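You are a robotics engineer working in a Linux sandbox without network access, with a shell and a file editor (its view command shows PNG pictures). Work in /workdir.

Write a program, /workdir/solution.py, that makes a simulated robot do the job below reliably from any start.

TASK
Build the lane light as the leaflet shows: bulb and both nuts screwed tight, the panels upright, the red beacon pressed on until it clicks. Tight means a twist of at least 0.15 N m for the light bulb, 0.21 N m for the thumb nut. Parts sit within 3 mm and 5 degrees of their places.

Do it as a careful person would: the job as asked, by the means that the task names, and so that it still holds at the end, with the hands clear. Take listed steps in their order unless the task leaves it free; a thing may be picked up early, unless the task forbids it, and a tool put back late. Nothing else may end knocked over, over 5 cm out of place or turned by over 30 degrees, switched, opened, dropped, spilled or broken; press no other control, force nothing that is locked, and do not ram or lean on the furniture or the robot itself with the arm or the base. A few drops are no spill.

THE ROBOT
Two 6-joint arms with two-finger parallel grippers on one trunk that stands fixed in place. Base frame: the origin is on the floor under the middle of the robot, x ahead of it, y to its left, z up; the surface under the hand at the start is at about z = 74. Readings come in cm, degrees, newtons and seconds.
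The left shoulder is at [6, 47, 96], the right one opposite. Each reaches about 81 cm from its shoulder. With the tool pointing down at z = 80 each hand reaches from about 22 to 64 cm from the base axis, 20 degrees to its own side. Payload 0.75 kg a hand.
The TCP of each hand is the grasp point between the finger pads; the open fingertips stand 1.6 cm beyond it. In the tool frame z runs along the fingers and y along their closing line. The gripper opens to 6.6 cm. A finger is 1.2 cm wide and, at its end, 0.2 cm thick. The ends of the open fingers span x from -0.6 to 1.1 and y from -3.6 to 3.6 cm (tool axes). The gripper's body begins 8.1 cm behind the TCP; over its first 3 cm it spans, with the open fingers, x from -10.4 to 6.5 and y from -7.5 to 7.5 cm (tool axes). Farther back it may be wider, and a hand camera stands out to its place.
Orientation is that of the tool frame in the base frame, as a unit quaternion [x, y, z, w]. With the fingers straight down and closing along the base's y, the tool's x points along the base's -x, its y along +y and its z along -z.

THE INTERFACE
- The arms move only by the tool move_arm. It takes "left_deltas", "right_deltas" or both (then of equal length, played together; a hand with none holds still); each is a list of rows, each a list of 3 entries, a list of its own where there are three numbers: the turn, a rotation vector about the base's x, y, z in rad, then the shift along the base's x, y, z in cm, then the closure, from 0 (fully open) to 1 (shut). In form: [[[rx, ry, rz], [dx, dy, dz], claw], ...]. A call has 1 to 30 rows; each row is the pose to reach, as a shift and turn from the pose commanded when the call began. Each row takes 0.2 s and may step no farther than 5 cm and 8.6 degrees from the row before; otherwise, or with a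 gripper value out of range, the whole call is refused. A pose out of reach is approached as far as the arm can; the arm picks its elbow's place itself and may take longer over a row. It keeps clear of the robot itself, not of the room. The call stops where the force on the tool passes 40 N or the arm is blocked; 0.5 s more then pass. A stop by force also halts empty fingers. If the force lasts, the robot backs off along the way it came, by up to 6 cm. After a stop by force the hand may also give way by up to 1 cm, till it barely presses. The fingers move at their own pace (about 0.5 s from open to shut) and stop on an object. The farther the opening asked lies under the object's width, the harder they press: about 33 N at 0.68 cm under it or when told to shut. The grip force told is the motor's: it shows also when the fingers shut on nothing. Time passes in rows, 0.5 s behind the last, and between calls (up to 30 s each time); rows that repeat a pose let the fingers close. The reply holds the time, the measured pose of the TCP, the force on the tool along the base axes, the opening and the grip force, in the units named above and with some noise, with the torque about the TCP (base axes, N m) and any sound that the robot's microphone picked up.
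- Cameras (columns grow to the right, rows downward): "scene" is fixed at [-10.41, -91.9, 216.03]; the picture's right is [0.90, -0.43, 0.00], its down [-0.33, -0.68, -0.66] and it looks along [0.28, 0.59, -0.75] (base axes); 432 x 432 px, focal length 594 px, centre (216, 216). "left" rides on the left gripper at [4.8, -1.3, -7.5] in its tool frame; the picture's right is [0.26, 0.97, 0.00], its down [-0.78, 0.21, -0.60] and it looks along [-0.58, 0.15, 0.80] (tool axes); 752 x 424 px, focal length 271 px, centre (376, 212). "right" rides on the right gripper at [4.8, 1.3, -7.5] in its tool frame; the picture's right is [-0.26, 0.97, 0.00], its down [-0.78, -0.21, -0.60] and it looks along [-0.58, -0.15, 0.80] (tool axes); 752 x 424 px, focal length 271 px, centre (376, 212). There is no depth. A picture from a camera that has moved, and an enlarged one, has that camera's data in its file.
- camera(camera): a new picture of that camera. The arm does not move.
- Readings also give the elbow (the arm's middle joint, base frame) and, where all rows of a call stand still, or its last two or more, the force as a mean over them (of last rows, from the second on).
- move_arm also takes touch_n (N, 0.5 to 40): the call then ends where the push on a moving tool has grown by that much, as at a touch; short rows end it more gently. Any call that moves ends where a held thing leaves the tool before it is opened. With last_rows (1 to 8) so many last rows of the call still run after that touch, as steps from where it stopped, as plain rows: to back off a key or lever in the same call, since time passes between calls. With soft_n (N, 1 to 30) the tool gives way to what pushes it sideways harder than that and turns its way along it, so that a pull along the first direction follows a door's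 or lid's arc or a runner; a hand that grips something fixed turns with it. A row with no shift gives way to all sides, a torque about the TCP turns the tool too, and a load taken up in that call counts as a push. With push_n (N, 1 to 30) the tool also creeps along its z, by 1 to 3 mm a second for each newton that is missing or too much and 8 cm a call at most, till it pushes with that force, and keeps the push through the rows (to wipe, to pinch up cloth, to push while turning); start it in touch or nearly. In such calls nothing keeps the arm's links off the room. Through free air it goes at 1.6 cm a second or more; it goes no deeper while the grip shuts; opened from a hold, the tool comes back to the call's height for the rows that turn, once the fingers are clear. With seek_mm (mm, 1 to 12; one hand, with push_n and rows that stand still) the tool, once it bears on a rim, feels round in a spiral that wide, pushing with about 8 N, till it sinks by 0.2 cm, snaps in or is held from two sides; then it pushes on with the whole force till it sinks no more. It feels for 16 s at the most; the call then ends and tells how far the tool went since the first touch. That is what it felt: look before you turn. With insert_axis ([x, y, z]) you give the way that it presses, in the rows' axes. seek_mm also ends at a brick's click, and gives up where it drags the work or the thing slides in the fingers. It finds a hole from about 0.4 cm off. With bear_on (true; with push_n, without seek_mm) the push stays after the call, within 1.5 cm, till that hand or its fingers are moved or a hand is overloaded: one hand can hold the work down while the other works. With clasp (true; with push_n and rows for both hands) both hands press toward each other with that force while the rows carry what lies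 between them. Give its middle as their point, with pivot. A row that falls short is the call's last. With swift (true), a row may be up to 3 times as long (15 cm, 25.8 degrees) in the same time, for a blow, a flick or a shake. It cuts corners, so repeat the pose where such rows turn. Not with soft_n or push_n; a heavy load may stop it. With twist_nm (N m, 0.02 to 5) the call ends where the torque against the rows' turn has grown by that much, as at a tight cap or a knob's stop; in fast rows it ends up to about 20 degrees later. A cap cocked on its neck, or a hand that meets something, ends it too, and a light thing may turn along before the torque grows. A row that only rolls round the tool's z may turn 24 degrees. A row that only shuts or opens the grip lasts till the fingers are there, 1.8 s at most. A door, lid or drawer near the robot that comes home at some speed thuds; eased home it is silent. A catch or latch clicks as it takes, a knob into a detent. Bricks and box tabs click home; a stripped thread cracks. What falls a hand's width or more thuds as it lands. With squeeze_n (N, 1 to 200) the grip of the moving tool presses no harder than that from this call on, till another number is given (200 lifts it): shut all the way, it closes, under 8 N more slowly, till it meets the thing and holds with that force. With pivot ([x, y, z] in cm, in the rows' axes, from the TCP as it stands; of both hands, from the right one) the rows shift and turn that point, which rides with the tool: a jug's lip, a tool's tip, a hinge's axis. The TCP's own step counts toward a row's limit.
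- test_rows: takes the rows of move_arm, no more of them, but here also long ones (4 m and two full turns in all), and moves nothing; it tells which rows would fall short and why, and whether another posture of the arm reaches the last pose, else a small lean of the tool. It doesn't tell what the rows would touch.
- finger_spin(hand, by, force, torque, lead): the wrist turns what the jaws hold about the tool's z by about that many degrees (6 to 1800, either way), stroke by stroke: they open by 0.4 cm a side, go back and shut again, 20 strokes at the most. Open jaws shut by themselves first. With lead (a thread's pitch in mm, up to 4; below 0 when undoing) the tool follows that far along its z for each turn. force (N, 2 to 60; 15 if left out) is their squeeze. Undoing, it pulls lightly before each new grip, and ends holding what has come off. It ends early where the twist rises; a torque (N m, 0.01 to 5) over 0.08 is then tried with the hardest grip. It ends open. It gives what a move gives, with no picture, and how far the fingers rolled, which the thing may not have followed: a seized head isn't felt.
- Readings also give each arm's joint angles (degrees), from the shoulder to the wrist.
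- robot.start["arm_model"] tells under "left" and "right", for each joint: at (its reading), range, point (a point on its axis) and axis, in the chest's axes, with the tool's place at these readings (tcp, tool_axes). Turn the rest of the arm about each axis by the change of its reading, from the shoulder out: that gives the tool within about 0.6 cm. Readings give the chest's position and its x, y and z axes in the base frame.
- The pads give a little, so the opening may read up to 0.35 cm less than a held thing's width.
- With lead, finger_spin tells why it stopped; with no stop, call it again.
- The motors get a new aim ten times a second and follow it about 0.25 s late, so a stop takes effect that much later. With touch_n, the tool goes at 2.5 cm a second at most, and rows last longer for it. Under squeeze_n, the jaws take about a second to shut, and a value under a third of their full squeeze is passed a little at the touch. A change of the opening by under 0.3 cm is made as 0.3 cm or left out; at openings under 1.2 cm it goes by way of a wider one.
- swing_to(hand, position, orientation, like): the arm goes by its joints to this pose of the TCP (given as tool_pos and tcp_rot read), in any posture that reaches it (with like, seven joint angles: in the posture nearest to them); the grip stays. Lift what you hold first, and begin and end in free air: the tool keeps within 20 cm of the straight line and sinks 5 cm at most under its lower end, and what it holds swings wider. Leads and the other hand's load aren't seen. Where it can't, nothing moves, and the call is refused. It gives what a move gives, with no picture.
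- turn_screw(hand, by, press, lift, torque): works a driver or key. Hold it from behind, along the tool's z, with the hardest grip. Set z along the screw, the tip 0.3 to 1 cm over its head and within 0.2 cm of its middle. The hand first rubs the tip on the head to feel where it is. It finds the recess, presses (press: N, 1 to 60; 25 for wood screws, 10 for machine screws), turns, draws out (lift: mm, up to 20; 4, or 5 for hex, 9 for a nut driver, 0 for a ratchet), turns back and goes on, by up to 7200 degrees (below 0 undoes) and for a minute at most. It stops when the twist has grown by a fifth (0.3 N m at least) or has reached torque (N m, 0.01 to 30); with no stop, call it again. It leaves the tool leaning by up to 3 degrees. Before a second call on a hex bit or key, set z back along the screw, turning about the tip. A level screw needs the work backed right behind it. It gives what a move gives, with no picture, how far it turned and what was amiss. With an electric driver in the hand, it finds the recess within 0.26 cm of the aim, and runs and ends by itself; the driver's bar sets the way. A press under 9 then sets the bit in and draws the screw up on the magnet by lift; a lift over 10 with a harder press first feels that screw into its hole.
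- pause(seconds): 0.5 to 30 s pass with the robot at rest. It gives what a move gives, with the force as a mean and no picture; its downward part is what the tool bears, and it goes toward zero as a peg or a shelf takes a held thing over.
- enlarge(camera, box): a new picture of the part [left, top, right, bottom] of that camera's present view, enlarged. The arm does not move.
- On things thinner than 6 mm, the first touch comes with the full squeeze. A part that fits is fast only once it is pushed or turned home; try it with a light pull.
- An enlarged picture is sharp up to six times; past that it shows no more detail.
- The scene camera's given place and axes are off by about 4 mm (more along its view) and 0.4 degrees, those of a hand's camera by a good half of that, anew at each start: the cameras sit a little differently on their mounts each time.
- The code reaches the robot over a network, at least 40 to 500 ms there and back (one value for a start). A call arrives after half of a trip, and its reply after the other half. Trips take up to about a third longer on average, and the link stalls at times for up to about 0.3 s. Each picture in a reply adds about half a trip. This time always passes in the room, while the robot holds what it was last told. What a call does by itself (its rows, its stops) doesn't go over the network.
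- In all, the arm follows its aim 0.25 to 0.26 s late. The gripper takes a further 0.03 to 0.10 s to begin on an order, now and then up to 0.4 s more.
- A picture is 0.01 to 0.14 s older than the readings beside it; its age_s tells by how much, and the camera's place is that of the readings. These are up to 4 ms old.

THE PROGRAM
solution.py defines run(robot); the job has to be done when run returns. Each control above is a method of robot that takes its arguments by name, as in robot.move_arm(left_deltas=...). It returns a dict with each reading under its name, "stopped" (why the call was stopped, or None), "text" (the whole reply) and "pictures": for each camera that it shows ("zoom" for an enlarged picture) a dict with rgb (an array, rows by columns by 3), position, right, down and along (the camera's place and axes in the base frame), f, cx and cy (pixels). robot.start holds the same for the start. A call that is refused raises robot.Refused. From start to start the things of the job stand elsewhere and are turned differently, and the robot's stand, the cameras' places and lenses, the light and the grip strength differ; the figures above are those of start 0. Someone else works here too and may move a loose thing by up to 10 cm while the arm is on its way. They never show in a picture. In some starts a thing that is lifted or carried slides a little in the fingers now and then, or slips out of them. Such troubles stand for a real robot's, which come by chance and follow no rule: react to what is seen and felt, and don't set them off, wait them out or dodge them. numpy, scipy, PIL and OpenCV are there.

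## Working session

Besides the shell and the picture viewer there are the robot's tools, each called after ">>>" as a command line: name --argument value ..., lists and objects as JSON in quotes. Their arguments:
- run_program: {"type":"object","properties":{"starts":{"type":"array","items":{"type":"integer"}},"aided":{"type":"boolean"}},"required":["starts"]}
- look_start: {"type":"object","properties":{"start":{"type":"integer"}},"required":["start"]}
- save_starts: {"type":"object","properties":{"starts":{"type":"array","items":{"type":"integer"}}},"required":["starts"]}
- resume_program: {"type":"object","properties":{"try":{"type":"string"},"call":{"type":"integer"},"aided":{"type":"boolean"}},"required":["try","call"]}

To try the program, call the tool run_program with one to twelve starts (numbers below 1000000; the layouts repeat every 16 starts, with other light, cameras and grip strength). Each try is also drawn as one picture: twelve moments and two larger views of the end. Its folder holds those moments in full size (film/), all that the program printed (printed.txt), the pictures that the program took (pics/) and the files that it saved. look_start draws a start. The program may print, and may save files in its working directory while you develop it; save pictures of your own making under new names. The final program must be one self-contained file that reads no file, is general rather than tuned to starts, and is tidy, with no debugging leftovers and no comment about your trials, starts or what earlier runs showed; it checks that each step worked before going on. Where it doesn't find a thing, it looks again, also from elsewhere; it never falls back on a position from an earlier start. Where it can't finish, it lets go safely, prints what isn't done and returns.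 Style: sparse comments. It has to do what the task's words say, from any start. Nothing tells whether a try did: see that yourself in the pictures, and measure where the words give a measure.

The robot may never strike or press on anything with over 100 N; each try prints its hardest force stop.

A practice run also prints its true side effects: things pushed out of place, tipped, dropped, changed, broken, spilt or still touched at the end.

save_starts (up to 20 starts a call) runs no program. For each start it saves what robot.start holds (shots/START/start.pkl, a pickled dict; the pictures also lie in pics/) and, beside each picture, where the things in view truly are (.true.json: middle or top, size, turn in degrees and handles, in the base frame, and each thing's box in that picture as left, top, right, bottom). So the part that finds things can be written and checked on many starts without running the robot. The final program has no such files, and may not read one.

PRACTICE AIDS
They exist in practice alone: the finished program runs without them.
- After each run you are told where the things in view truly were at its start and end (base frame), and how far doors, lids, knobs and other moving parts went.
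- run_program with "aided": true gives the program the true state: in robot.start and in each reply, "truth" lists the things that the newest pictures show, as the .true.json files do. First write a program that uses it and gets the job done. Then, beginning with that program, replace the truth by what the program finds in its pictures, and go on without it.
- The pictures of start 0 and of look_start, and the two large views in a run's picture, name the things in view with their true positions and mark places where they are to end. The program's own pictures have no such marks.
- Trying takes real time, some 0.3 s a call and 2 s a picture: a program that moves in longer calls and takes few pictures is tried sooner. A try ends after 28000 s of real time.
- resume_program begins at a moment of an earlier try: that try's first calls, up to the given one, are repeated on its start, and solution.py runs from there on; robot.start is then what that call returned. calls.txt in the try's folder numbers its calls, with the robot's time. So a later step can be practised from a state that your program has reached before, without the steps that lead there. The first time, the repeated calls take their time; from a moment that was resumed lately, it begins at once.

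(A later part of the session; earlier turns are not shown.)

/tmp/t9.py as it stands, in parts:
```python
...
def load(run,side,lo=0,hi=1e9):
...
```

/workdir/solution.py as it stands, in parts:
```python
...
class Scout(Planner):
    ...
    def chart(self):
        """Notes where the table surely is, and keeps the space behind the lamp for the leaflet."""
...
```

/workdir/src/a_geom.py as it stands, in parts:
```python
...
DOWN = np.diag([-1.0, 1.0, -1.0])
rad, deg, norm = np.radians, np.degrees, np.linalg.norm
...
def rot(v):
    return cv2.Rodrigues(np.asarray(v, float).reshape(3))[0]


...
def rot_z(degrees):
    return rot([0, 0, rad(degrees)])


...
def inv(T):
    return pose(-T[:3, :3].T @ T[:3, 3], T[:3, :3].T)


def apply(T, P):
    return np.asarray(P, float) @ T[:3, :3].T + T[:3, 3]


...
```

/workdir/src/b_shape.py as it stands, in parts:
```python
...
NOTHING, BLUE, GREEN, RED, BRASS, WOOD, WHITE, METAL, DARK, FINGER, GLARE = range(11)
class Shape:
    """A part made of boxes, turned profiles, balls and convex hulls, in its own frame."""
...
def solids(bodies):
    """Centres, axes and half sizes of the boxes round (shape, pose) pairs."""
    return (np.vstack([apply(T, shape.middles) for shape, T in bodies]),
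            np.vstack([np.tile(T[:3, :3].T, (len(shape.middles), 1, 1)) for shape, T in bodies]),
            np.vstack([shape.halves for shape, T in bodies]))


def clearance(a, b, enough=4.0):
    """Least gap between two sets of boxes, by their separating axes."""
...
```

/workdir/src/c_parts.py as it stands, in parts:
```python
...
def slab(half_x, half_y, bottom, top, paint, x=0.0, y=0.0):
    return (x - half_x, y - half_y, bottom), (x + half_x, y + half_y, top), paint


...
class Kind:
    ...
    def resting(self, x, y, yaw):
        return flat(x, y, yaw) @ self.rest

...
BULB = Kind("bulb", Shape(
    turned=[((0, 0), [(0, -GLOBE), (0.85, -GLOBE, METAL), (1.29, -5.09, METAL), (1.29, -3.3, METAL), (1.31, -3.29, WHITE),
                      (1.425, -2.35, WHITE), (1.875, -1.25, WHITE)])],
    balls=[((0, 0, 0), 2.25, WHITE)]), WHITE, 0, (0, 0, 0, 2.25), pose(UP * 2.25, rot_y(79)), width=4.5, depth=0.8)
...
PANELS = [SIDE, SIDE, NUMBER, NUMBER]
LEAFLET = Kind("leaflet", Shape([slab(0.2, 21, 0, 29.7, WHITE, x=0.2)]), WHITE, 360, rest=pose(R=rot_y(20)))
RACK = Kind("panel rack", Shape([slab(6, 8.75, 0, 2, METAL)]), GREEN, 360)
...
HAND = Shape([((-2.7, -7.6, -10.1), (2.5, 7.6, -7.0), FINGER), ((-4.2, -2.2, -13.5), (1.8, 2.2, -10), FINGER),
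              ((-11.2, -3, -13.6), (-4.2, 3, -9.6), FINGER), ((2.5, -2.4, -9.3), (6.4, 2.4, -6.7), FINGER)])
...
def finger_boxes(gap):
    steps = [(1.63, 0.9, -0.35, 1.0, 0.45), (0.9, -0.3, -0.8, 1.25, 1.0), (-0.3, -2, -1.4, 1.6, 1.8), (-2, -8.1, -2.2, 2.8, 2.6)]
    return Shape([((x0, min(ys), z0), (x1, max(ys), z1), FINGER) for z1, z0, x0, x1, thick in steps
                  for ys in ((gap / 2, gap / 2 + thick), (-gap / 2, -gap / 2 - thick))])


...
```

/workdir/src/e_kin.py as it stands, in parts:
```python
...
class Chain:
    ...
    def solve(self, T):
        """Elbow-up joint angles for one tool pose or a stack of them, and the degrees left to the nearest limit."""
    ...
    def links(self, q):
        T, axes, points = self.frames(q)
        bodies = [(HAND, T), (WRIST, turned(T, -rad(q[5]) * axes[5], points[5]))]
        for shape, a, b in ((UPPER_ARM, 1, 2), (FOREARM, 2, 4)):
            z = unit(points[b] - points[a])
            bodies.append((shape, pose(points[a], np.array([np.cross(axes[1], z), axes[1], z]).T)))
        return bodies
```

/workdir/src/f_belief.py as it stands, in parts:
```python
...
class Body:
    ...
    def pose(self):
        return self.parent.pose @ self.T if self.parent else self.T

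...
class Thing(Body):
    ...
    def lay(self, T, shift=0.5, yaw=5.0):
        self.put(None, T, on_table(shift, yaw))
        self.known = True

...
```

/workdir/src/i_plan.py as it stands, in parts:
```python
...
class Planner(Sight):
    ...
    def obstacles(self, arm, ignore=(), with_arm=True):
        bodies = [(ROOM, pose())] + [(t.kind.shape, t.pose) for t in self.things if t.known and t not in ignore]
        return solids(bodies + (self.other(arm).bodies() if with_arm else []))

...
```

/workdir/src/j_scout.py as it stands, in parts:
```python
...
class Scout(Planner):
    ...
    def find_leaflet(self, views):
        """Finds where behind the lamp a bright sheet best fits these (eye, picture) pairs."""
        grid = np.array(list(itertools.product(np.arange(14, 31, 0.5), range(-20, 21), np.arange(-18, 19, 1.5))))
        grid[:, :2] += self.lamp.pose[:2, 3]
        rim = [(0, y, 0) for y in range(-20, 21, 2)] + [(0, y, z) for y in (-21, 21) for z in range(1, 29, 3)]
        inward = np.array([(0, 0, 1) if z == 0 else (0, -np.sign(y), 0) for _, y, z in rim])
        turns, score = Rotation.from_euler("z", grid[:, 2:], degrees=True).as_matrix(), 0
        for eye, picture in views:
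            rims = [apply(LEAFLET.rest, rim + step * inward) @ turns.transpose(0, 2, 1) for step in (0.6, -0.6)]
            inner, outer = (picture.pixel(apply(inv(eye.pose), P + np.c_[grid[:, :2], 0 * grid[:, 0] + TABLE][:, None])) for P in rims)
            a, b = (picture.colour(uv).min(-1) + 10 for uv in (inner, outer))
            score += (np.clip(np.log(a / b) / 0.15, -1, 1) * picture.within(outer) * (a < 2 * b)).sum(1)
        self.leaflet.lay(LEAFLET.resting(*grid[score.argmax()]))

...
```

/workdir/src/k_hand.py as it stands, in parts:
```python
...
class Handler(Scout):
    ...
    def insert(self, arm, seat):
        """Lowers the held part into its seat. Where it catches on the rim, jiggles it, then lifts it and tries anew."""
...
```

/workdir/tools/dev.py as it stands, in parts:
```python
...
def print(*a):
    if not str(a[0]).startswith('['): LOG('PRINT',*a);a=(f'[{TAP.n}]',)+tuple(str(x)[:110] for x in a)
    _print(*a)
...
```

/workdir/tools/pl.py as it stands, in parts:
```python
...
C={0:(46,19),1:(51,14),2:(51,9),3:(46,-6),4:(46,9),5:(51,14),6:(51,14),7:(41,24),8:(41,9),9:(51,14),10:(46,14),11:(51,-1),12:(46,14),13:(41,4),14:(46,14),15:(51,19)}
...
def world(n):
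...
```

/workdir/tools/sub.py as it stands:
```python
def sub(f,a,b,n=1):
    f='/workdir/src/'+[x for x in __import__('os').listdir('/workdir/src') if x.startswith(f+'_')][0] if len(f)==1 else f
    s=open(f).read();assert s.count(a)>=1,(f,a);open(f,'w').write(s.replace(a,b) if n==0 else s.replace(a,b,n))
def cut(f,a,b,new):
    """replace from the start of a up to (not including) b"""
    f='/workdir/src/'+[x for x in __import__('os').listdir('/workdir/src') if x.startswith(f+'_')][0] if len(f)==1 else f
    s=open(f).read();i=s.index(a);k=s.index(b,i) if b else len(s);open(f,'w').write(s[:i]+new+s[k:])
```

```bash
cd /workdir && cat src/l_job.py; cat tools/dev.py; cat tools/mk.sh; cat /tmp/b.py; cat tools/pl.py tools/pl2.py
```

```text
from k_hand import *


# ---------------------------------------------------------------- the job

class Job(Handler):
    def __init__(self, robot):
        super().__init__(robot)
        lamp, snug = self.lamp, lambda lean, yaw: within(0.08, 0.3, lean, yaw)
        self.seats = {
            BULB: [Seat(lamp, pose(UP * (0.4 + GLOBE)), SOCKET_TOP - 0.4, 0.9, [-UP * GLOBE], within(0.1, 0.3, 1, 9))],
            SIDE: [slot(SIDE, lamp, flat(0, y, 0, 0), POST_TOP) for y in (-8.33, 8.33)],
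            NUMBER: [slot(NUMBER, lamp, flat(x, 0, 90, 0), POST_TOP) for x in (5.33, -5.33)],
            ROOF: [Seat(lamp, pose(UP * POST_TOP), STUD_TOP - POST_TOP, 0, [(*xy, 0) for xy in STUDS], snug(0.7, 0.45))],
            NUT: [Seat(lamp, pose((*xy, ROOF_TOP)), STUD_TOP - ROOF_TOP, 0.6, tolerance=snug(1.5, 9)) for xy in STUDS],
            BEACON: [Seat(self.roof, pose(UP * (ROOF_TOP - POST_TOP)), KNOB_TOP - ROOF_TOP, 0.2, tolerance=snug(1.2, 9))]}

    def berths(self, thing):
        """The free seats in which a part can stand, on the lamp or elsewhere."""
        seats = self.seats.get(thing.kind, []) + [self.cup] * (thing is self.bulb)
        seats += [slot(thing.kind, self.rack, T, 1.5) for T in SLOTS if thing.kind in PANELS]
        alike = self.panels if thing in self.panels else self.nuts
        return [seat for seat in seats if not any(t.known and t is not thing and seat.holds(t) for t in alike)]

    def refresh(self):
        """Finds again the loose things that are no longer seen in their places."""
        picture = self.shoot(self.scene)
        for thing in self.holder, self.roof, self.beacon, *self.nuts:
            if thing.known and not thing.parent:
                last = thing.pose
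                if coated(picture, thing.kind, relative(self.scene, thing)[0], self.blockers(self.scene, thing)) < 0.15:
                    if not self.find(self.scene, picture, thing, last[:3, 3]):
                        thing.lay(last)

    def relocate(self, thing):
        """Finds a lost part: in a seat under where it last was, or on the table."""
        last = thing.pose
        for arm in self.arms:
            self.park(arm)
        for seat in self.berths(thing):
            if norm((seat.at() - last)[:2, 3]) < 3:
                arm = min(self.arms, key=lambda arm: norm(arm.chain.shoulder - last[:3, 3]))
                thing.put(seat.target, raised(seat.home, seat.rest), spread([0.2, 0.2, 0.3 * seat.mouth], 2))
                if sum(self.look(eye, [*self.marks(seat), thing], self.outline(thing), 4)[-1].share > 0.75
                       for eye in (arm.eye, self.other(arm).eye, self.scene)) > 1:
                    thing.known = True
                    return
        self.search([thing], last[:3, 3])

    def deposit(self, arm, seat):
        thing = arm.held
        if not self.approach(arm, seat):
            self.put_aside(arm)
        elif seat.target:
            self.insert(arm, seat)
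            self.leave(arm, seat)
            self.check(arm, thing, seat, seat.rest)
        else:
            self.lay_down(arm, seat)

    def put_aside(self, arm):
        """Frees a hand: a panel goes back into the rack, anything else onto the table."""
        thing = arm.held
        if thing.kind in PANELS:
            seats = [seat for seat in self.berths(thing) if seat.target is self.rack]
        else:
            seats = (seat for seat, _ in self.free_spots(thing, [arm.chain.shoulder, self.lamp.pose[:3, 3]]))
        for seat in seats:
            if self.approach(arm, seat):
                return self.deposit(arm, seat)
        raise Trouble(f"there is no place for the {thing.kind.name}")

    def choose(self, kind):
        """The next part of a kind and its seat: the seat that is hardest to serve, with the part that serves it best."""
        parts = [thing for thing in self.things if thing.kind is kind and not thing.fitted]
        seats = [seat for seat in self.seats[kind] if not any(t.fitted and t.kind is kind and seat.holds(t) for t in self.things)]
        for thing in parts:
            if not thing.known:
                self.relocate(thing)
            for seat in seats:
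                if seat.holds(thing) or thing.carried and self.approach(thing.parent, seat):
                    return thing, seat
            if thing.carried:
                self.put_aside(thing.parent)
        self.refresh()
        if kind in PANELS:
            seats = [min((seat, seat.early(2.5)), key=lambda s: price(self.plan(parts[0], s)[0]) + 2 * s.rest) for seat in seats]
        if len(parts) == 1:
            return parts[0], seats[0]
        prices = np.array([[price(self.plan(thing, seat)[0]) for seat in seats] for thing in parts])
        order = min(([0, 1], [1, 0]), key=lambda order: np.minimum(prices[order, [0, 1]], 99).sum())
        hardest = np.nan_to_num(prices[order, [0, 1]], posinf=0).argmax()
        return parts[order[hardest]], seats[hardest]

    def fetch(self, thing, seat):
        """Passes a part on, over the table or from hand to hand, till a hand holds it that can fit it. Returns that arm."""
        for _ in range(6):
            if thing.carried and self.approach(thing.parent, seat):
                return thing.parent
            if thing.carried:
                self.put_aside(thing.parent)
            part, (chain, blockers) = thing, self.plan(thing, seat)
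            if blockers:
                part, reserved = blockers[0], [(thing.kind.shape, chain[0].seat.at())]
                chain = min((self.plan(part, s, reserved)[0] for s in self.seats[part.kind]), key=price)
            if np.isinf(price(chain)):
                raise Trouble(f"no hand can take the {part.kind.name} to its place")
            carry = chain[0]
            self.pick(part, carry)
            if carry.meeting is not None:
                self.travel(carry.arm, carry.meeting @ carry.grasp)
                self.pick(part, chain[1])
            elif carry.seat is not seat:
                self.deposit(carry.arm, carry.seat)
        raise Trouble(f"the {thing.kind.name} did not get to its place")

    def fit_next(self, kind, thread):
        thing, seat = self.choose(kind)
        rest = seat.rest if thread else 0
        if kind is BEACON or not seat.bears(thing, rest):
            arm = self.fetch(thing, seat)
            arm.heard = ""
            self.insert(arm, seat)
            if kind is BEACON:
                self.press(arm)
            self.leave(arm, seat)
            self.check(arm, thing, seat, rest)
            if kind is BEACON and "snap" not in arm.heard:
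                raise Trouble("the beacon did not click")
        if thread:
            self.screw(thing, seat, thread)
        thing.put(seat.target, seat.home, spread([0.08, 0.08, 0.02], [0.1, 0.1, 0.4]))
        thing.fitted = True

    def recover(self):
        """Takes the working hands up and clear."""
        for arm in self.arms:
            if arm not in self.parked and arm.pose[2, 3] < TABLE + 30:
                if arm.claw == 1 and not arm.held:
                    arm.grip(min(JAWS, arm.gap + 2))
                if arm.held:
                    arm.straight(eased(arm, raised(arm.pose, self.way_out(arm.held))))
                else:
                    self.withdraw(arm)

    def persist(self, tries, action, *arguments):
        """Whether an action worked in so many tries."""
        for attempt in range(tries):
            try:
                if attempt:
                    self.recover()
                action(*arguments)
                return True
            except (Trouble, self.robot.Refused) as trouble:
                print("setback:", trouble)
        return False

    def finish(self):
        self.recover()
        for arm in self.arms:
            if arm.held:
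                self.put_aside(arm)
        for arm in self.arms:
            self.park(arm)

    def build(self):
        """Works through the leaflet. Returns the names of the parts that are not fitted."""
        bulb, nut = Thread(0.36, 18, 0.15), Thread(0.1, 200, 0.21)
        steps = [(BULB, bulb), *((kind, None) for kind in (*PANELS, ROOF)), (NUT, nut), (NUT, nut), (BEACON, None)]
        if self.persist(3, self.survey):
            while steps and self.persist(7, self.fit_next, *steps[0]):
                steps.pop(0)
        self.persist(3, self.finish)
        return [kind.name for kind, _ in steps]


def run(robot):
    missing = Job(robot).build()
    print("Not done: " + ", ".join(missing) if missing else "The lane light is built.")
# ---- development only: tracing, overlays, checkpoints
import pickle, time, os, sys
np.set_printoptions(precision=2, suppress=True, linewidth=200)
class Tap:
    def __init__(s, robot):
        s._r = robot; s.start = robot.start; s.Refused = robot.Refused; s.n = 0; s.log = []; s.time = 0; s.truth = {}
    def __getattr__(s, name):
        if name.startswith('_'): raise AttributeError(name)
        def call(**k):
            r = getattr(s._r, name)(**k); s.n += 1; s.time = r.get('time', s.time)
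            s.log.append((s.n, name, k, {a: b for a, b in r.items() if a != 'pictures'}))
            t = r.get('text', '')
            extra = [l for l in t.split('\n') if l and not l.startswith(('left', 'right', 'time', 'chest', 'stop'))]
            if name not in ('camera', 'enlarge') and (r.get('stopped') or extra): LOG('   !!', (r.get('stopped') or '').split(';')[0].replace('stopped in ',''), extra)
            return r
        return call
TAP = None; LINES = []
def LOG(*a):
    LINES.append(f'[{TAP.n if TAP else 0}] ' + ' '.join(f'{x:.2f}' if isinstance(x, float) else str(x) for x in a))
def SAY(*a):
    LOG(*a); print(LINES[-1])
def six(d): return np.r_[d[:3], deg(d[3:])]
def overlay(pic, shape, T, others, im=None):
    if im is None: im = np.clip(pic.rgb * 1.25, 0, 255).astype(np.uint8).copy()
    e = Edges(pic, shape, T, others)
    if len(e.points) > 3:
        e.search(T, 3); r, w, _ = e.misfit(T, 1)
        for uv, a, b in zip(e.uv, r, w):
            cv2.circle(im, tuple(((uv - .5) * 16).astype(int).tolist()), 16, (0, 255, 0) if abs(a) < 1.3 and b > .02 else (255, 0, 0), -1, cv2.LINE_AA, 4)
    return im
_shoot, _match, _measure, _find = Sight.shoot, Sight.match, Sight.measure, Sight.find
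def shoot(self, eye, *a, **k):
    p = _shoot(self, eye, *a, **k)
    if p is not None: p.n = TAP.n; p.im = None; p.name = eye.name
    return p
def state(self):
    return dict(P=self.belief.P.astype(np.float32), arms=[(a.q, a.errors, a.gap, a.eye.T, a.eye.gains) for a in self.arms], scene=(self.scene.T, self.scene.gains),
                things=[(t.known, t.fitted, None if t.parent is None else self.belief.members.index(t.parent), t.T) for t in self.things])
STATES = {}
def measure(self, eye, picture, thing):
    if picture is None: return _measure(self, eye, picture, thing)
    STATES.setdefault(picture.n, state(self))
    before = relative(eye, thing)[0]; t = time.process_time()
    f = _measure(self, eye, picture, thing)
    LOG('    see', eye.name, thing.kind.name, 'ok' if f.good else 'NO', f'{f.count}/{f.shown}', six(twice(eye.pose[:3, :3]) @ between(before, f.T)), f'{time.process_time() - t:.1f}s')
    picture.im = overlay(picture, thing.kind.shape, f.T, self.blockers(eye, thing), picture.im)
    cv2.imwrite(f'v{picture.n:04d}_{eye.name}.jpg', picture.im[..., ::-1], [1, 85])
    return f
def find(self, eye, picture, thing, *a, **k):
    STATES.setdefault(picture.n, state(self)); t = time.process_time(); n = TAP.n
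    ok = _find(self, eye, picture, thing, *a, **k)
    LOG('  find', eye.name, thing.kind.name, ok, f'{TAP.n - n} pics {time.process_time() - t:.1f}s', thing.pose[:3, 3] if ok else '', yaw_of(thing.pose) if ok else '')
    return ok
Sight.shoot, Sight.measure, Sight.find = shoot, measure, find
def CHECK(j, name, **extra):
    st = state(j); st['P'] = j.belief.P
    st['more'] = [(a.command, a.claw, a.eye.mount, None if a.held is None else j.things.index(a.held), a in j.parked) for a in j.arms]
    st['bench'] = j.bench; st['extra'] = extra
    st['attrs'] = {k: v for k, v in vars(j).items() if k.startswith('m_')}
    start = {k: v for k, v in TAP.start.items() if k != 'pictures'}
    start['pictures'] = TAP.start['pictures']; st['start'] = start; st['n'] = TAP.n
    pickle.dump(st, open(f'ck_{name}.pkl', 'wb')); SAY('CHECK', name, f't={TAP.time:.0f}')
def RESUME(robot, path):
    st = pickle.load(open('/workdir/runs/' + path, 'rb')); now = robot.start
    robot.start = st['start']; robot.n = st['n']; j = Job(robot); j.belief.P = st['P']; j.bench = st['bench']
    for a, (q, e, gap, T, g), (sl, cl, rd, held, parked) in zip(j.arms, st['arms'], st['more']):
        a.q, a.errors, a.gap, a.eye.T, a.eye.gains, a.command, a.claw, a.eye.mount = q, e, gap, T, g, sl, cl, rd; a.absorb(0)
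        if np.abs(sl - q).max() > 9: a.command = a.holding(q) + sl
        a.held = None if held is None else j.things[held]
        if parked: j.parked.add(a)
    j.scene.T, j.scene.gains = st['scene']
    for t, (k, f, p, T) in zip(j.things, st['things']): t.known, t.fitted, t.parent, t.T = k, f, None if p is None else j.belief.members[p], T
    vars(j).update(st['attrs'])
    return j, st['extra']
_straight, _settle, _grip, _send = Arm.straight, Arm.settle, Arm.grip, Arm.send
def straight(self, goal, *a, **k):
    r = _straight(self, goal, *a, **k); LOG('  straight', self.name, six(between(goal, self.pose)), 'F', self.force); return r
def settle(self, goal, point, *a, **k):
    n = TAP.n; e = lambda: six(between(goal @ pose(point), self.pose @ pose(point))); b = e()
    r = _settle(self, goal, point, *a, **k); LOG('  settle', self.name, r, TAP.n - n, b, '->', e()); return r
def grip(self, *a, **k):
    _grip(self, *a, **k); LOG('  grip', self.name, a, 'gap', self.gap, TAP.log[-1][3][self.name + '_grip_force'])
Arm.straight, Arm.settle, Arm.grip = straight, settle, grip
def SHOT(j, eye, points=None, pad=2.):
    return j.shoot(eye, points, pad)
def SHOW(c): return ' + '.join('NONE' if k.arm is None else f"{k.arm.name[0]}{deg(np.arccos(-k.grasp[2,2])):.0f}({k.cost:.1f})"+(f">{k.seat.at()[:2,3].round()}" if k is not c[-1] and k.seat else '') for k in c)
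def WRAP(cls,name,show=lambda s,a,r:r):
    f=getattr(cls,name)
    def g(self,*a,**k):
        r=f(self,*a,**k);LOG(' ',name,show(self,a,r));return r
    setattr(cls,name,g)
WRAP(Handler,'watch',lambda s,a,r:f'{r:.2f} {six(between(a[1].at(),a[0].held.pose))[:3]} lean {deg(a[0].held.pose[:2,2])}')
WRAP(Handler,'sink',lambda s,a,r:f'to {a[2]:.2f} got {r:.2f} F {a[0].force}')
WRAP(Handler,'pick',lambda s,a,r:f'{a[0].kind.name} in hand {six(between(inv(a[1].grasp),a[0].T))}')
WRAP(Scout,'travel',lambda s,a,r:f'{a[0].name} {a[0].pose[:3,3]} miss {six(between(a[1],a[0].pose))}')
WRAP(Arm,'edge',lambda s,a,r:six(between(a[0]@pose(a[1]),s.pose@pose(a[1]))))
WRAP(Arm,'shake',lambda s,a,r:a)
WRAP(Handler,'height',lambda s,a,r:f'{r:.2f} {REL(s,a[1])}')
WRAP(Planner,'plan',lambda s,a,r:f'{a[0].kind.name} {a[1].at()[:2,3]} rest {a[1].rest} {SHOW(r[0])} {len(r[1])}')
WRAP(Handler,'arc',lambda s,a,r:f'{r[0].name} tilt {lean_of(r[1]@pose(R=DOWN)):.0f} {r[2:]}')
WRAP(Handler,'check',lambda s,a,r:f'{a[1].kind.name} {REL(s,a[1],a[2].target)}')
def send(self,commands,**k):
    r=_send(self,commands,**k)
    if 'twist_nm' in k or self.claw==1 and not self.held and len(commands)<5 or len(commands)==2 and self.held: LOG('   send',self.name,len(commands),'F',self.force,'T',self.torque,'gap',self.gap,self.pose[:3,3],deg(self.pose[:2,2]))
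    return r
Arm.send=send
_print=print
def print(*a):
    if not str(a[0]).startswith('['): LOG('PRINT',*a);a=(f'[{TAP.n}]',)+tuple(str(x)[:110] for x in a)
    _print(*a)
_fit_next=Job.fit_next
def fit_next(self,kind,thread):
    LOG('STEP',kind.name,f't={TAP.time:.0f}')
    try: _fit_next(self,kind,thread)
    finally: open('log.txt', 'w').write('\n'.join(LINES) + '\n')
Job.fit_next=fit_next
def traced(body):
    def run(robot):
        global TAP
        TAP = Tap(robot); t = time.time()
        try: body(TAP)
        except Exception:
            import traceback; SAY(traceback.format_exc()[-900:])
        finally:
            LOG('end: sim', TAP.time, 'real', time.time() - t, 'cpu', time.process_time())
            open('log.txt', 'w').write('\n'.join(LINES) + '\n')
            pickle.dump((TAP.log, STATES, {k: v for k, v in robot.start.items()}), open('log.pkl', 'wb'))
    return run
def REL(j,t,target=None):
    T=inv((target or j.lamp).pose)@t.pose
    return np.r_[T[:3,3],deg(T[:2,2])]
def TXT(r): return [l for l in r["text"].split("\n") if l and not l.startswith(("left","right","time","chest","stopped"))]
#!/bin/bash
cd /workdir; python3 tools/build.py src/[a-z]_*.py tools/dev.py $1 && python3 -m py_compile solution.py
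import sys;sys.path.insert(0,'/workdir/tools')
from pl import *
from multiprocessing import Pool
def go(s):
    R=Run(f'026/{s}');ns=[n for n in R.files if n<40 and R.calls[n][1]=='camera'];views=[]
    n0=[l for l in open(R.d+'/log.txt') if 'STEP bulb' in l][0];n0=int(n0[1:n0.index(']')])
    pick=[min(n for n in ns if n>n0)]+[max(n for n in ns if n<=n0 and R.calls[n][2]['camera']==c) for c in('left','right')]
    j=R.at(n0)[0]
    views=[R.at(n)[1:] for n in pick];views[0]=(j.scene,views[0][1]);t=time.time()
    j.find_leaflet(views);T=j.leaflet.pose
    eye,pic=views[0];im=np.clip(pic.rgb*1.2,0,255).astype(np.uint8).copy();wire(pic,[(LEAFLET.shape,inv(eye.pose)@T)],im,(255,0,0))
    return f'{s} {T[:2,3]-j.lamp.pose[:2,3]} {yaw_of(T):.0f} {time.time()-t:.1f}s',im
r=Pool(2).map(go,range(2,14));print(' ; '.join(x[0] for x in r));sheet([x[1] for x in r],6,sc=.6)
import sys;sys.path.insert(0,'/workdir/tools')
from rp import *
C={0:(46,19),1:(51,14),2:(51,9),3:(46,-6),4:(46,9),5:(51,14),6:(51,14),7:(41,24),8:(41,9),9:(51,14),10:(46,14),11:(51,-1),12:(46,14),13:(41,4),14:(46,14),15:(51,19)}
class Fake:
    def __init__(s,n): s.start=pickle.load(open(f'/workdir/shots/{n}/start.pkl','rb'))
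def truth(n):
    out={}
    for f in glob.glob(f'/workdir/shots/{n}/pics/*.true.json'):
        for t in json.load(open(f))['things']: out[(t['name'],tuple(t['centre']))]=t
    return list(out.values())
def world(n):
    j=Job(Fake(n));j.lamp.lay(LAMP.resting(*C[n],0));nuts=list(j.nuts)
    for t in truth(n):
        x,y,_=t['centre'];nm=t['name']
        if nm=='lamp roof': j.roof.lay(ROOF.resting(x,y,t['yaw']-90))
        if nm=='light bulb': j.bulb.lay(BULB.resting(x,y,(n*67)%360))
        if nm=='thumb nut': nuts.pop().lay(NUT.resting(x,y,0))
        if nm=='red beacon': j.beacon.lay(BEACON.resting(x,y,0))
        if nm=='bulb holder': j.holder.lay(HOLDER.resting(x,y,t['yaw']))
        if nm=='panel rack':
            j.rack.lay(RACK.resting(x,y,t['yaw']))
            for part,yy in zip(j.panels,SLOTS): part.put(j.rack,yy,np.zeros((6,6)));part.known=True
    j.chart()
    return j
def show(c):
    return ' + '.join('NONE' if k.arm is None else f"{k.arm.name[0]}{deg(np.arccos(-k.grasp[2,2])):.0f}({k.cost:.1f})"+(f">{k.seat.at()[:2,3].round()}" if k is not c[-1] and k.seat else '') for k in c)
if __name__=='__main__':
  for n in map(int,sys.argv[1:]):
    j=world(n);L=j.lamp;out=[]
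    jobs=[(j.bulb,Seat(L,pose(UP*5.95),2.05,.9)),
      (j.panels[0],Seat(L,pose((0,-8.33,0)),11)),(j.panels[1],Seat(L,pose((0,8.33,0)),11)),
      (j.panels[2],Seat(L,flat(5.33,0,90,0),11)),(j.panels[3],Seat(L,flat(-5.33,0,90,0),11)),
      (j.roof,Seat(L,pose((0,0,POST_TOP)),1.65)),*[(k,Seat(L,pose((*xy,ROOF_TOP)),1.05,.6)) for k,xy in zip(j.nuts,STUDS)],(j.beacon,Seat(L,pose((0,0,ROOF_TOP)),1.8))]
    for t,seat in jobs:
        if not t.known: continue
        t0=time.time();c,b=j.plan(t,seat);dt=time.time()-t0;out.append(f"{t.kind.name[:4]} {show(c)}"+(f" BLOCK{len(b)}" if b else '')+(f' {dt:.0f}s' if dt>3 else ''))
        t.put(L,seat.home,np.zeros((6,6)))
    print(n,' | '.join(out),flush=True)
# offline dry run of the whole job's planning (choose + chains), with routes
import sys;sys.path.insert(0,'/workdir/tools')
from pl import *
YAW={1:18,15:206}
def dry(n,jit=0):
    j=world(n);L=j.lamp;out=[];rng=np.random.default_rng(jit)
    if n in YAW:
        j.bulb.lay(BULB.resting(*{1:(63.4,21.2),15:(63.7,9.7)}[n],YAW[n]))
    for t in j.things[:8]:
        if jit: t.T=shifted(t.T,np.r_[rng.normal(0,.4,2),0])
    j.refresh=lambda:0;j.chart()
    for kind in (BULB,*PANELS,ROOF,NUT,NUT,BEACON):
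        if not all(t.known for t in j.things if t.kind is kind): continue
        t0=time.time();t,seat=j.choose(kind);c,b=j.plan(t,seat);s=''
        for _ in range(3):
            if b:
                cb=min((j.plan(b[0],x,[(t.kind.shape,c[0].seat.at())])[0] for x in j.seats[b[0].kind]),key=price);s+=f'[{b[0].kind.name[:4]} {show(cb)}] '
                if np.isinf(price(cb)): break
                b[0].lay(cb[0].seat.at());c,b=j.plan(t,seat)
        dt=time.time()-t0
        out.append(f"{kind.name[:4]}{'*' if kind in PANELS and seat.rest else ''} {s}{show(c)}"+(f' {dt:.0f}s' if dt>8 else ''))
        t.put(L,seat.home,np.zeros((6,6)));t.fitted=True
    return f"{n} "+' | '.join(out)
if __name__=='__main__':
    from multiprocessing import Pool
    for s in Pool(2).starmap(dry,[(int(a),int(os.environ.get('J',0))) for a in sys.argv[1:]],1): print(s)
```

```bash
cd /workdir && python3 - <<'E'
import sys;sys.path.insert(0,'/workdir/tools')
from sub import *
sub('j','np.arange(14, 31, 0.5), range(-20, 21), np.arange(-18, 19, 1.5)','np.arange(14, 30, 0.6), range(-18, 19), np.arange(-16, 17, 1.5)')
E
time python3 /tmp/b.py
```

```text
2 [ 18.2 -11. ] 6 0.7s ; 3 [23.6 10. ] 2 0.6s ; 4 [ 22.4 -10. ] -6 0.7s ; 5 [25.4  7. ] -2 0.6s ; 6 [ 24.2 -10. ] 5 0.6s ; 7 [20.  9.] 5 0.6s ; 8 [23. -2.] 0 0.6s ; 9 [19.4 -3. ] 12 0.6s ; 10 [ 20.6 -11. ] 2 0.6s ; 11 [20.6  2. ] -12 0.7s ; 12 [ 18.8 -11. ] -10 0.6s ; 13 [21.8 13. ] -6 0.7s
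real	0m6.002s
user	0m10.260s
sys	0m1.172s
```

View /tmp/m.png

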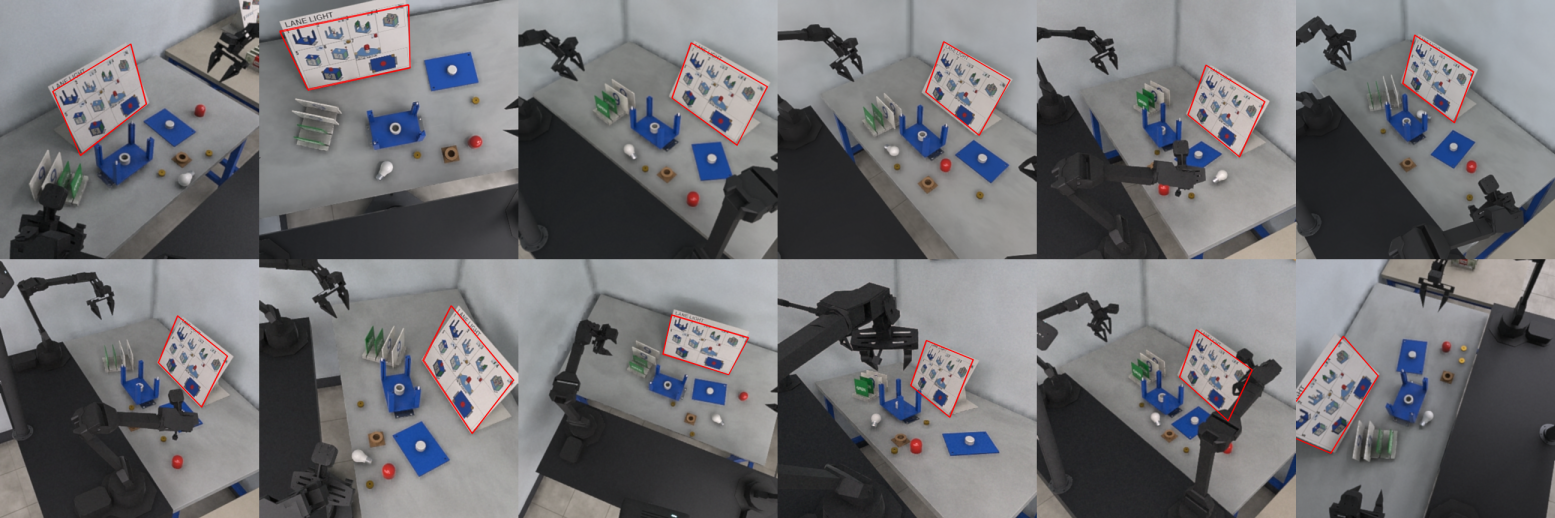

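```bash
cd /workdir && python3 - <<'E'
import sys;sys.path.insert(0,'/workdir/tools')
from sub import *
sub('c','slab(0.2, 21, 0, 29.7, WHITE, x=0.2)','slab(0.2, 21, 0, 33, WHITE, x=0.2)')
s=open('tools/pl.py').read()
s=s.replace("    j.chart()\n","""    d=LF.get(n,(22,0,0));j.leaflet.lay(LEAFLET.resting(C[n][0]+d[0],C[n][1]+d[1],d[2]))
    places=np.array([t.pose[:2,3] for t in j.things[:8] if t.known]);j.bench=places.min(0)-1,places.max(0)+[2,0]
""").replace("class Fake","LF={0:(24.5,0,0),1:(22.5,0,-5),2:(18.2,-11,6),3:(23.6,10,2),4:(22.4,-10,-6),5:(25.4,7,-2),6:(24.2,-10,5),7:(20,9,5),8:(23,-2,0),9:(19.4,-3,12),10:(20.6,-11,2),11:(20.6,2,-12),12:(18.8,-11,-10),13:(21.8,13,-6),14:(24,0,4),15:(24.5,0,4)}\nclass Fake")
open('tools/pl.py','w').write(s)
s=open('tools/pl2.py').read().replace(";j.chart()","")
open('tools/pl2.py','w').write(s)
E
cat /tmp/a.py; cat tools/rp.py | head -50; time python3 tools/pl2.py 1 15 14 0; ls shots/1/pics shots/15/pics
```

```text
import sys;sys.path.insert(0,'/workdir/tools')
from pl import *
import e_kin
from multiprocessing import Pool
def go(n):
    j=world(n);j.bulb.lay(BULB.resting(*{1:(63.4,21.2),15:(63.7,9.7)}[n],{1:18,15:206}[n]));j.chart()
    a=j.arms[0];obs=j.obstacles(a,[j.bulb],False);c=j.bulb.pose[:3,3];ax=j.bulb.pose[:3,2];res=[]
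    print(n,j.furniture[0][0].corners[[0,-1]],j.furniture[0][1][:3,3])
    H=Shape([((-2.7,-7.55,-10.1),(2.5,7.55,-7.7),FINGER)]+[(l,h,FINGER) for l,h in zip(HAND.lo[1:],HAND.hi[1:])])
    for az,tilt,roll,depth in itertools.product(range(0,360,15),range(6,70,6),range(0,360,15),(0.8,0.2)):
        Rm=rot(rad(tilt)*np.array([-np.sin(rad(az)),np.cos(rad(az)),0]))@rot_z(roll)@DOWN
        if abs(Rm[:,1]@ax)>0.66: continue
        T=pose(c,Rm)@inv(pose((.35,0,1.63-depth)));q,room=a.chain.solve(T)
        if room<0: continue
        tips=apply(T,[(x,y,1.63) for x in(-.13,.87) for y in(-3.0,3.0)])[:,2].min()-74
        if tips<0.25: continue
        L=a.chain.links(q);g=clearance(solids([(H,T)]+L[1:]),obs);f=clearance(solids([(finger_boxes(5.7),T)]),tuple(x[1:] for x in obs))
        if min(g,f)>0.2: res.append((min(g,f),az,tilt,roll,depth,room,tips,deg(np.arcsin(Rm[2,1])),deg(np.arcsin(Rm[:,1]@ax))))
    res.sort(reverse=True);return np.array(res)
for r in Pool(2).map(go,(1,15)): print(len(r));print(r[:9]);print(r[r[:,4]>.5][:5])
import sys,pickle,json,glob,os,time
sys.path.insert(0,'/workdir/src')
exec('from '+sorted(os.path.basename(f)[:-3] for f in glob.glob('/workdir/src/?_*.py'))[-1]+' import *')
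np.set_printoptions(precision=2,suppress=True,linewidth=200)
def six(d): return np.r_[d[:3], deg(d[3:])]
def sheet(ims,cols,name='/tmp/m.png',sc=1):
    h=max(i.shape[0] for i in ims);w=max(i.shape[1] for i in ims)
    M=np.zeros((h*((len(ims)+cols-1)//cols),w*cols,3),np.uint8)
    for n,i in enumerate(ims): M[n//cols*h:n//cols*h+i.shape[0],n%cols*w:n%cols*w+i.shape[1]]=i
    if sc!=1: M=cv2.resize(M,None,fx=sc,fy=sc,interpolation=cv2.INTER_AREA)
    cv2.imwrite(name,M[...,::-1])
def overlay(pic, shape, T, others=(), im=None):
    if im is None: im = np.clip(pic.rgb * 1.25, 0, 255).astype(np.uint8).copy()
    e = Edges(pic, shape, T, others)
    if len(e.points) > 3:
        e.search(T, 3); r, w, _ = e.misfit(T, 1)
        for uv, a, b in zip(e.uv, r, w):
            cv2.circle(im, tuple(((uv - .5) * 16).astype(int).tolist()), 16, (0, 255, 0) if abs(a) < 1.3 and b > .02 else (255, 0, 0), -1, cv2.LINE_AA, 4)
    return im
def wire(pic,bodies,im,col=(255,255,0)):
    for shape,T in bodies:
        for m,h in zip(shape.middles,shape.halves):
            C=np.array(list(itertools.product((-1,1),repeat=3)));P=apply(T,m+h*C)
            if P[:,2].min()<2: continue
            uv=pic.pixel(P)
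            for i in range(8):
                for k in range(i):
                    if (C[i]!=C[k]).sum()==1: cv2.line(im,tuple(uv[i].astype(int).tolist()),tuple(uv[k].astype(int).tolist()),col,1,cv2.LINE_AA)
    return im
class Run:
    def __init__(s,name):
        s.d=glob.glob('/workdir/runs/'+name.replace('/','*_start'))[-1]
        s.log,s.states,s.start=pickle.load(open(s.d+'/log.pkl','rb'))
        fs=sorted((f for f in glob.glob(s.d+'/pics/*.png') if not os.path.basename(f).startswith('000_')),key=lambda f:int(os.path.basename(f).split('_')[0]))
        ns=[l[0] for l in s.log if l[1] in('camera','enlarge')]
        assert len(fs)>=len(ns),(len(fs),len(ns))
        s.files=dict(zip(ns,fs[len(fs)-len(ns):]));s.calls={l[0]:l for l in s.log}
    def origin(s):
        class F: start=s.start if 'arm_model' in s.start and len(s.start.get('pictures',()))==3 else pickle.load(open(glob.glob(s.d+'/ck_*.pkl')[0],'rb'))['start']
        return F
    def data(s,n):
        f=s.files[n];p={k:np.array(v) for k,v in json.load(open(f[:-3]+'json')).items()};p['rgb']=cv2.imread(f)[...,::-1].copy();return p
    def at(s,n):
        j=Job(s.origin());st=s.states[max(k for k in s.states if k<=n)]
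        N=len(st['P']);j.belief.P=st['P'].astype(float) if N==len(j.belief.P) else np.pad(st['P'].astype(float),(0,len(j.belief.P)-N))
        for a,(q,e,gap,T,g) in zip(j.arms,st['arms']): a.q,a.errors,a.gap,a.eye.T,a.eye.gains=q,e,gap,T,g;a.absorb(0)
        j.scene.T,j.scene.gains=st['scene']
        for t,(k,f,p,T) in zip(j.things,st['things']): t.known,t.fitted,t.parent,t.T=k,f,None if p is None else j.belief.members[p],T
        eye={'scene':j.scene,'left':j.arms[0].eye,'right':j.arms[1].eye}[s.calls[n][2]['camera']]
        return j,eye,Picture(s.data(n),eye.gains)
1 bulb NONE | roof NONE | thum l36(5.1) | thum l0(2.2) | beac r12(2.8)>[35.  4.] + l12(2.1)
15 bulb NONE 26s | roof r42(6.3)>[37. 15.] + l6(2.1) | thum r0(2.3)>[35. -7.] + l24(3.1) 9s | thum l24(4.6) | beac r0(1.8)>[35. -9.] + l24(2.8)
14 bulb l27(6.6) | side l18(2.9) | side l0(1.8) | numb l12(2.6) | numb l0(2.0) | roof r48(6.7) | thum r6(3.3)>[32.  2.] + l6(2.4) 11s | thum r42(5.5) | beac r48(6.6)
0 bulb l81(9.8) | side l6(2.2) | side l0(1.8) | numb l6(2.1) | numb l0(1.9) | roof [thum r0(2.3)>[34. -7.] + l12(2.8)] r24(3.3)>[46. -5.] + l24(3.5) | thum l12(3.0) | thum l18(2.8) | beac r0(1.8)>[34. -9.] + l18(2.7)
shots/1/pics:
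000_left.json
000_left.png
000_left.true.json
000_right.json
000_right.png
000_right.true.json
000_scene.json
000_scene.png
000_scene.true.json

shots/15/pics:
000_left.json
000_left.png
000_left.true.json
000_right.json
000_right.png
000_right.true.json
000_scene.json
000_scene.png
000_scene.true.json
real	0m38.493s
user	1m13.146s
sys	0m0.146s
```

```bash
cd /workdir && python3 - <<'E'
import cv2,numpy as np,json
ims=[]
for s in (1,15):
    ims.append(np.hstack([cv2.resize(cv2.imread(f'shots/{s}/pics/000_scene.png'),(424,424)),cv2.imread(f'shots/{s}/pics/000_left.png')]))
    for c in ('scene',):
        for t in json.load(open(f'shots/{s}/pics/000_{c}.true.json'))['things']: print(s,t['name'],t['centre'],t.get('size'),t.get('yaw'))
cv2.imwrite('/tmp/m.png',np.vstack(ims))
E
ls runs | tail -5; ls runs/027* -R | head
```

```text
1 side panel [51.3, 37.1, 79.9] [9.3, 0.4, 10.9] -75.0
1 number panel [60.0, 39.5, 79.9] [15.3, 0.4, 10.9] -75.0
1 side panel [55.6, 38.3, 79.9] [9.3, 0.4, 10.9] -75.0
1 number panel [64.3, 40.7, 79.9] [15.3, 0.4, 10.9] -75.0
1 lamp roof [65.1, -14.9, 75.2] [19.4, 13.4, 2.4] -35.0
1 light bulb [61.9, 20.7, 75.9] [4.5, 4.5, 7.8] -65.0
1 thumb nut [34.3, 12.4, 74.7] [2.8, 2.7, 1.5] 171.0
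1 thumb nut [41.1, 3.8, 74.7] [2.8, 2.7, 1.5] -94.0
1 red beacon [46.7, -16.5, 76.4] [4.8, 4.8, 4.9] -39.0
1 bulb holder [38.0, -5.0, 75.0] [6.0, 6.0, 2.0] -90.0
15 side panel [44.1, 38.8, 79.9] [9.3, 0.4, 10.9] -61.0
15 number panel [52.0, 43.2, 79.9] [15.3, 0.4, 10.9] -61.0
15 side panel [48.0, 41.0, 79.9] [9.3, 0.4, 10.9] -61.0
15 number panel [55.9, 45.3, 79.9] [15.3, 0.4, 10.9] -61.0
15 lamp roof [66.7, -16.5, 75.2] [19.4, 13.4, 2.4] 83.0
15 light bulb [65.2, 10.4, 75.9] [4.5, 4.5, 7.8] 26.0
15 thumb nut [46.0, 5.0, 74.7] [2.8, 2.7, 1.5] -148.0
15 thumb nut [33.6, -30.2, 74.7] [2.8, 2.7, 1.5] -79.0
15 red beacon [46.7, -21.2, 76.4] [4.8, 4.8, 4.9] -143.0
15 bulb holder [38.0, 0.0, 75.0] [6.0, 6.0, 2.0] -90.0
026_start6
026_start7
026_start8
026_start9
027_start15
runs/027_start15:
pics

runs/027_start15/pics:
000_left.json
000_left.png
000_right.json
000_right.png
000_scene.json
000_scene.png
```

View /tmp/m.png

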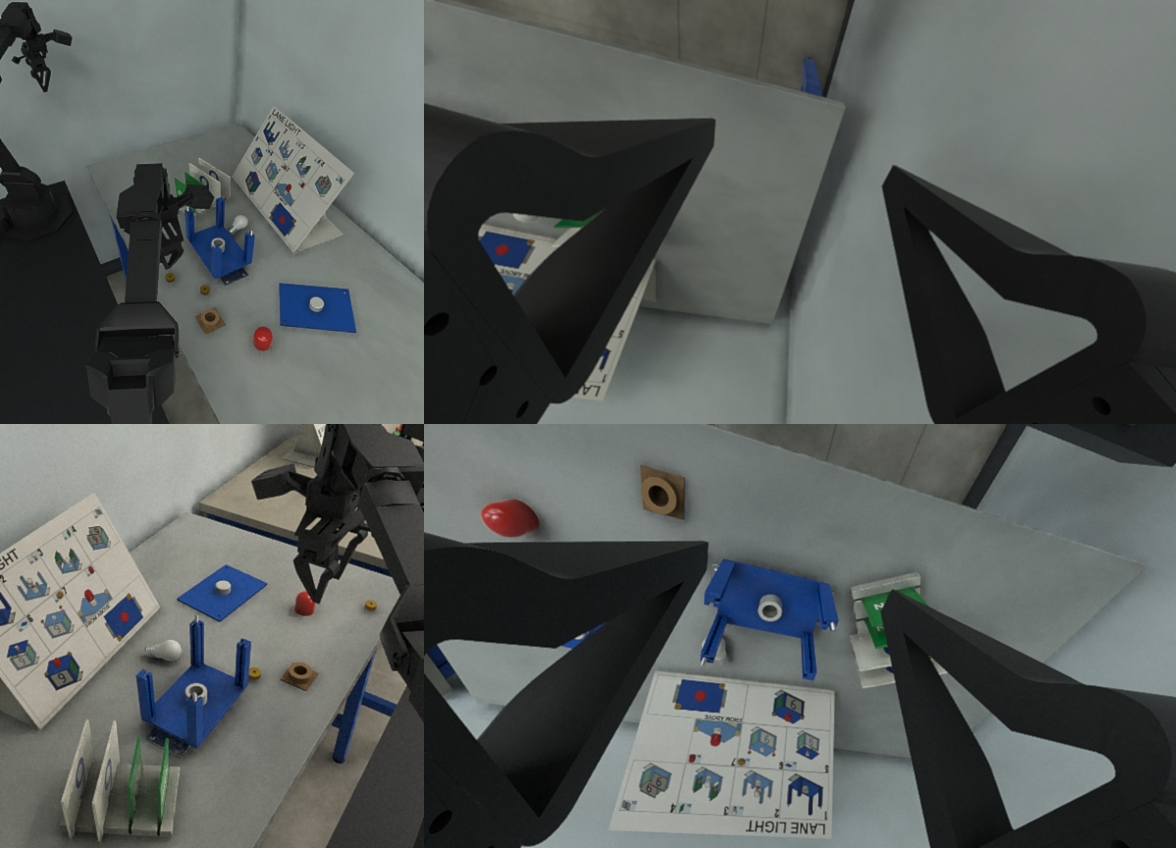

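```bash
cd /workdir && ls shots | tr '\n' ' '; cat > /tmp/a.py <<'E'
import sys;sys.path.insert(0,'/workdir/tools')
from pl import *
import e_kin
from multiprocessing import Pool
def go(n):
    j=world(n);j.bulb.lay(BULB.resting(*{1:(63.4,21.2),15:(63.7,9.7)}[n],{1:18,15:206}[n]))
    a=j.arms[0];obs=j.obstacles(a,[j.bulb],False);c=j.bulb.pose[:3,3];ax=j.bulb.pose[:3,2];res=[]
    H=Shape([((-2.7,-7.55,-10.1),(2.5,7.55,-7.7),FINGER)]+[(l,h,FINGER) for l,h in zip(HAND.lo[1:],HAND.hi[1:])])
    for az,tilt,roll,depth in itertools.product(range(0,360,10),range(6,90,5),range(0,360,10),(0.8,0.3)):
        Rm=rot(rad(tilt)*np.array([-np.sin(rad(az)),np.cos(rad(az)),0]))@rot_z(roll)@DOWN
        if abs(Rm[:,1]@ax)>0.66: continue
        T=pose(c,Rm)@inv(pose((.35,0,1.63-depth)));q,room=a.chain.solve(T)
        if room<-2: continue
        tips=apply(T,[(x,y,1.63) for x in(-.13,.87) for y in(-3.0,3.0)])[:,2].min()-74
        if tips<0.2: continue
        L=a.chain.links(q);g=clearance(solids([(H,T)]+L[1:]),obs);f=clearance(solids([(finger_boxes(5.7),T)]),tuple(x[1:] for x in obs))
        if min(g,f)>0.0: res.append((min(g,f),az,tilt,roll,depth,room,tips,deg(np.arcsin(Rm[2,1])),deg(np.arcsin(Rm[:,1]@ax))))
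    res.sort(reverse=True);return np.array(res)
for r in Pool(2).map(go,(1,15)): print(len(r));print(r[:9]);print(r[r[:,4]>.5][:5]);print(r[r[:,5]>4][:5])
E
time python3 /tmp/a.py; python3 - <<'E'
import sys;sys.path.insert(0,'/workdir/tools')
from pl import *
j=world(1);a=j.arms[0].chain;print(a.limits,a.upper,a.fore,a.hand,a.shoulder,norm(a.upper)+norm(a.fore))
E
```

```text
0 1 10 11 12 13 14 15 2 3 4 5 6 7 8 9 40
[[  1.89  90.    36.   170.     0.3   -0.83   0.22  35.37 -17.06]
 [  1.25 100.    36.   350.     0.3    3.69   0.25 -33.53  19.33]
 [  0.93 100.    31.   170.     0.3    0.6    0.46  28.95 -20.5 ]
 [  0.86 100.    26.   340.     0.3    1.45   0.73 -22.31  31.33]
 [  0.78  90.    36.   190.     0.3   -0.83   0.22  35.37   1.77]
 [  0.75  90.    36.   160.     0.3   -0.89   0.25  33.53 -26.39]
 [  0.75  90.    31.   160.     0.3   -1.15   0.46  28.95 -28.12]
 [  0.75  90.    41.   220.     0.3   -1.28   0.3   30.17  31.37]
 [  0.75  90.    41.   230.     0.3   -1.42   0.5   24.94  40.43]]
[[  0.67 100.    26.   340.     0.8    0.63   0.28 -22.31  31.33]
 [  0.49 100.    21.   160.     0.8   -0.49   0.49  18.08 -32.5 ]
 [  0.29 110.    26.   340.     0.8    5.02   0.38 -19.62  32.88]
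 [  0.17 110.    21.   160.     0.8    0.05   0.57  15.93 -33.62]
 [  0.17 100.    26.   160.     0.8    2.82   0.29  22.31 -31.33]]
[[  0.65 100.    36.   170.     0.3    5.36   0.25  33.53 -19.33]
 [  0.3  110.    36.   350.     0.3    8.51   0.33 -30.6   21.68]
 [  0.29 110.    26.   340.     0.8    5.02   0.38 -19.62  32.88]
 [  0.27 110.    31.   350.     0.3    7.51   0.52 -26.49  22.33]
 [  0.23 110.    26.   340.     0.3    5.87   0.83 -19.62  32.88]]
0
[]
[[-175.  175.]
 [-104.   70.]
 [   2.  178.]
 [-175.  175.]
 [-105.  126.]
 [-175.  175.]] [ 5.96  0.   30.  ] [ 0.01  0.   30.  ] 19.973935936886534 [ 5.99 47.   96.01] 60.58747071262993Traceback (most recent call last):
  File "/tmp/a.py", line 19, in <module>
    for r in Pool(2).map(go,(1,15)): print(len(r));print(r[:9]);print(r[r[:,4]>.5][:5]);print(r[r[:,5]>4][:5])
                                                                        ~^^^^^
IndexError: too many indices for array: array is 1-dimensional, but 2 were indexed

real	0m5.042s
user	0m8.001s
sys	0m0.131s
```

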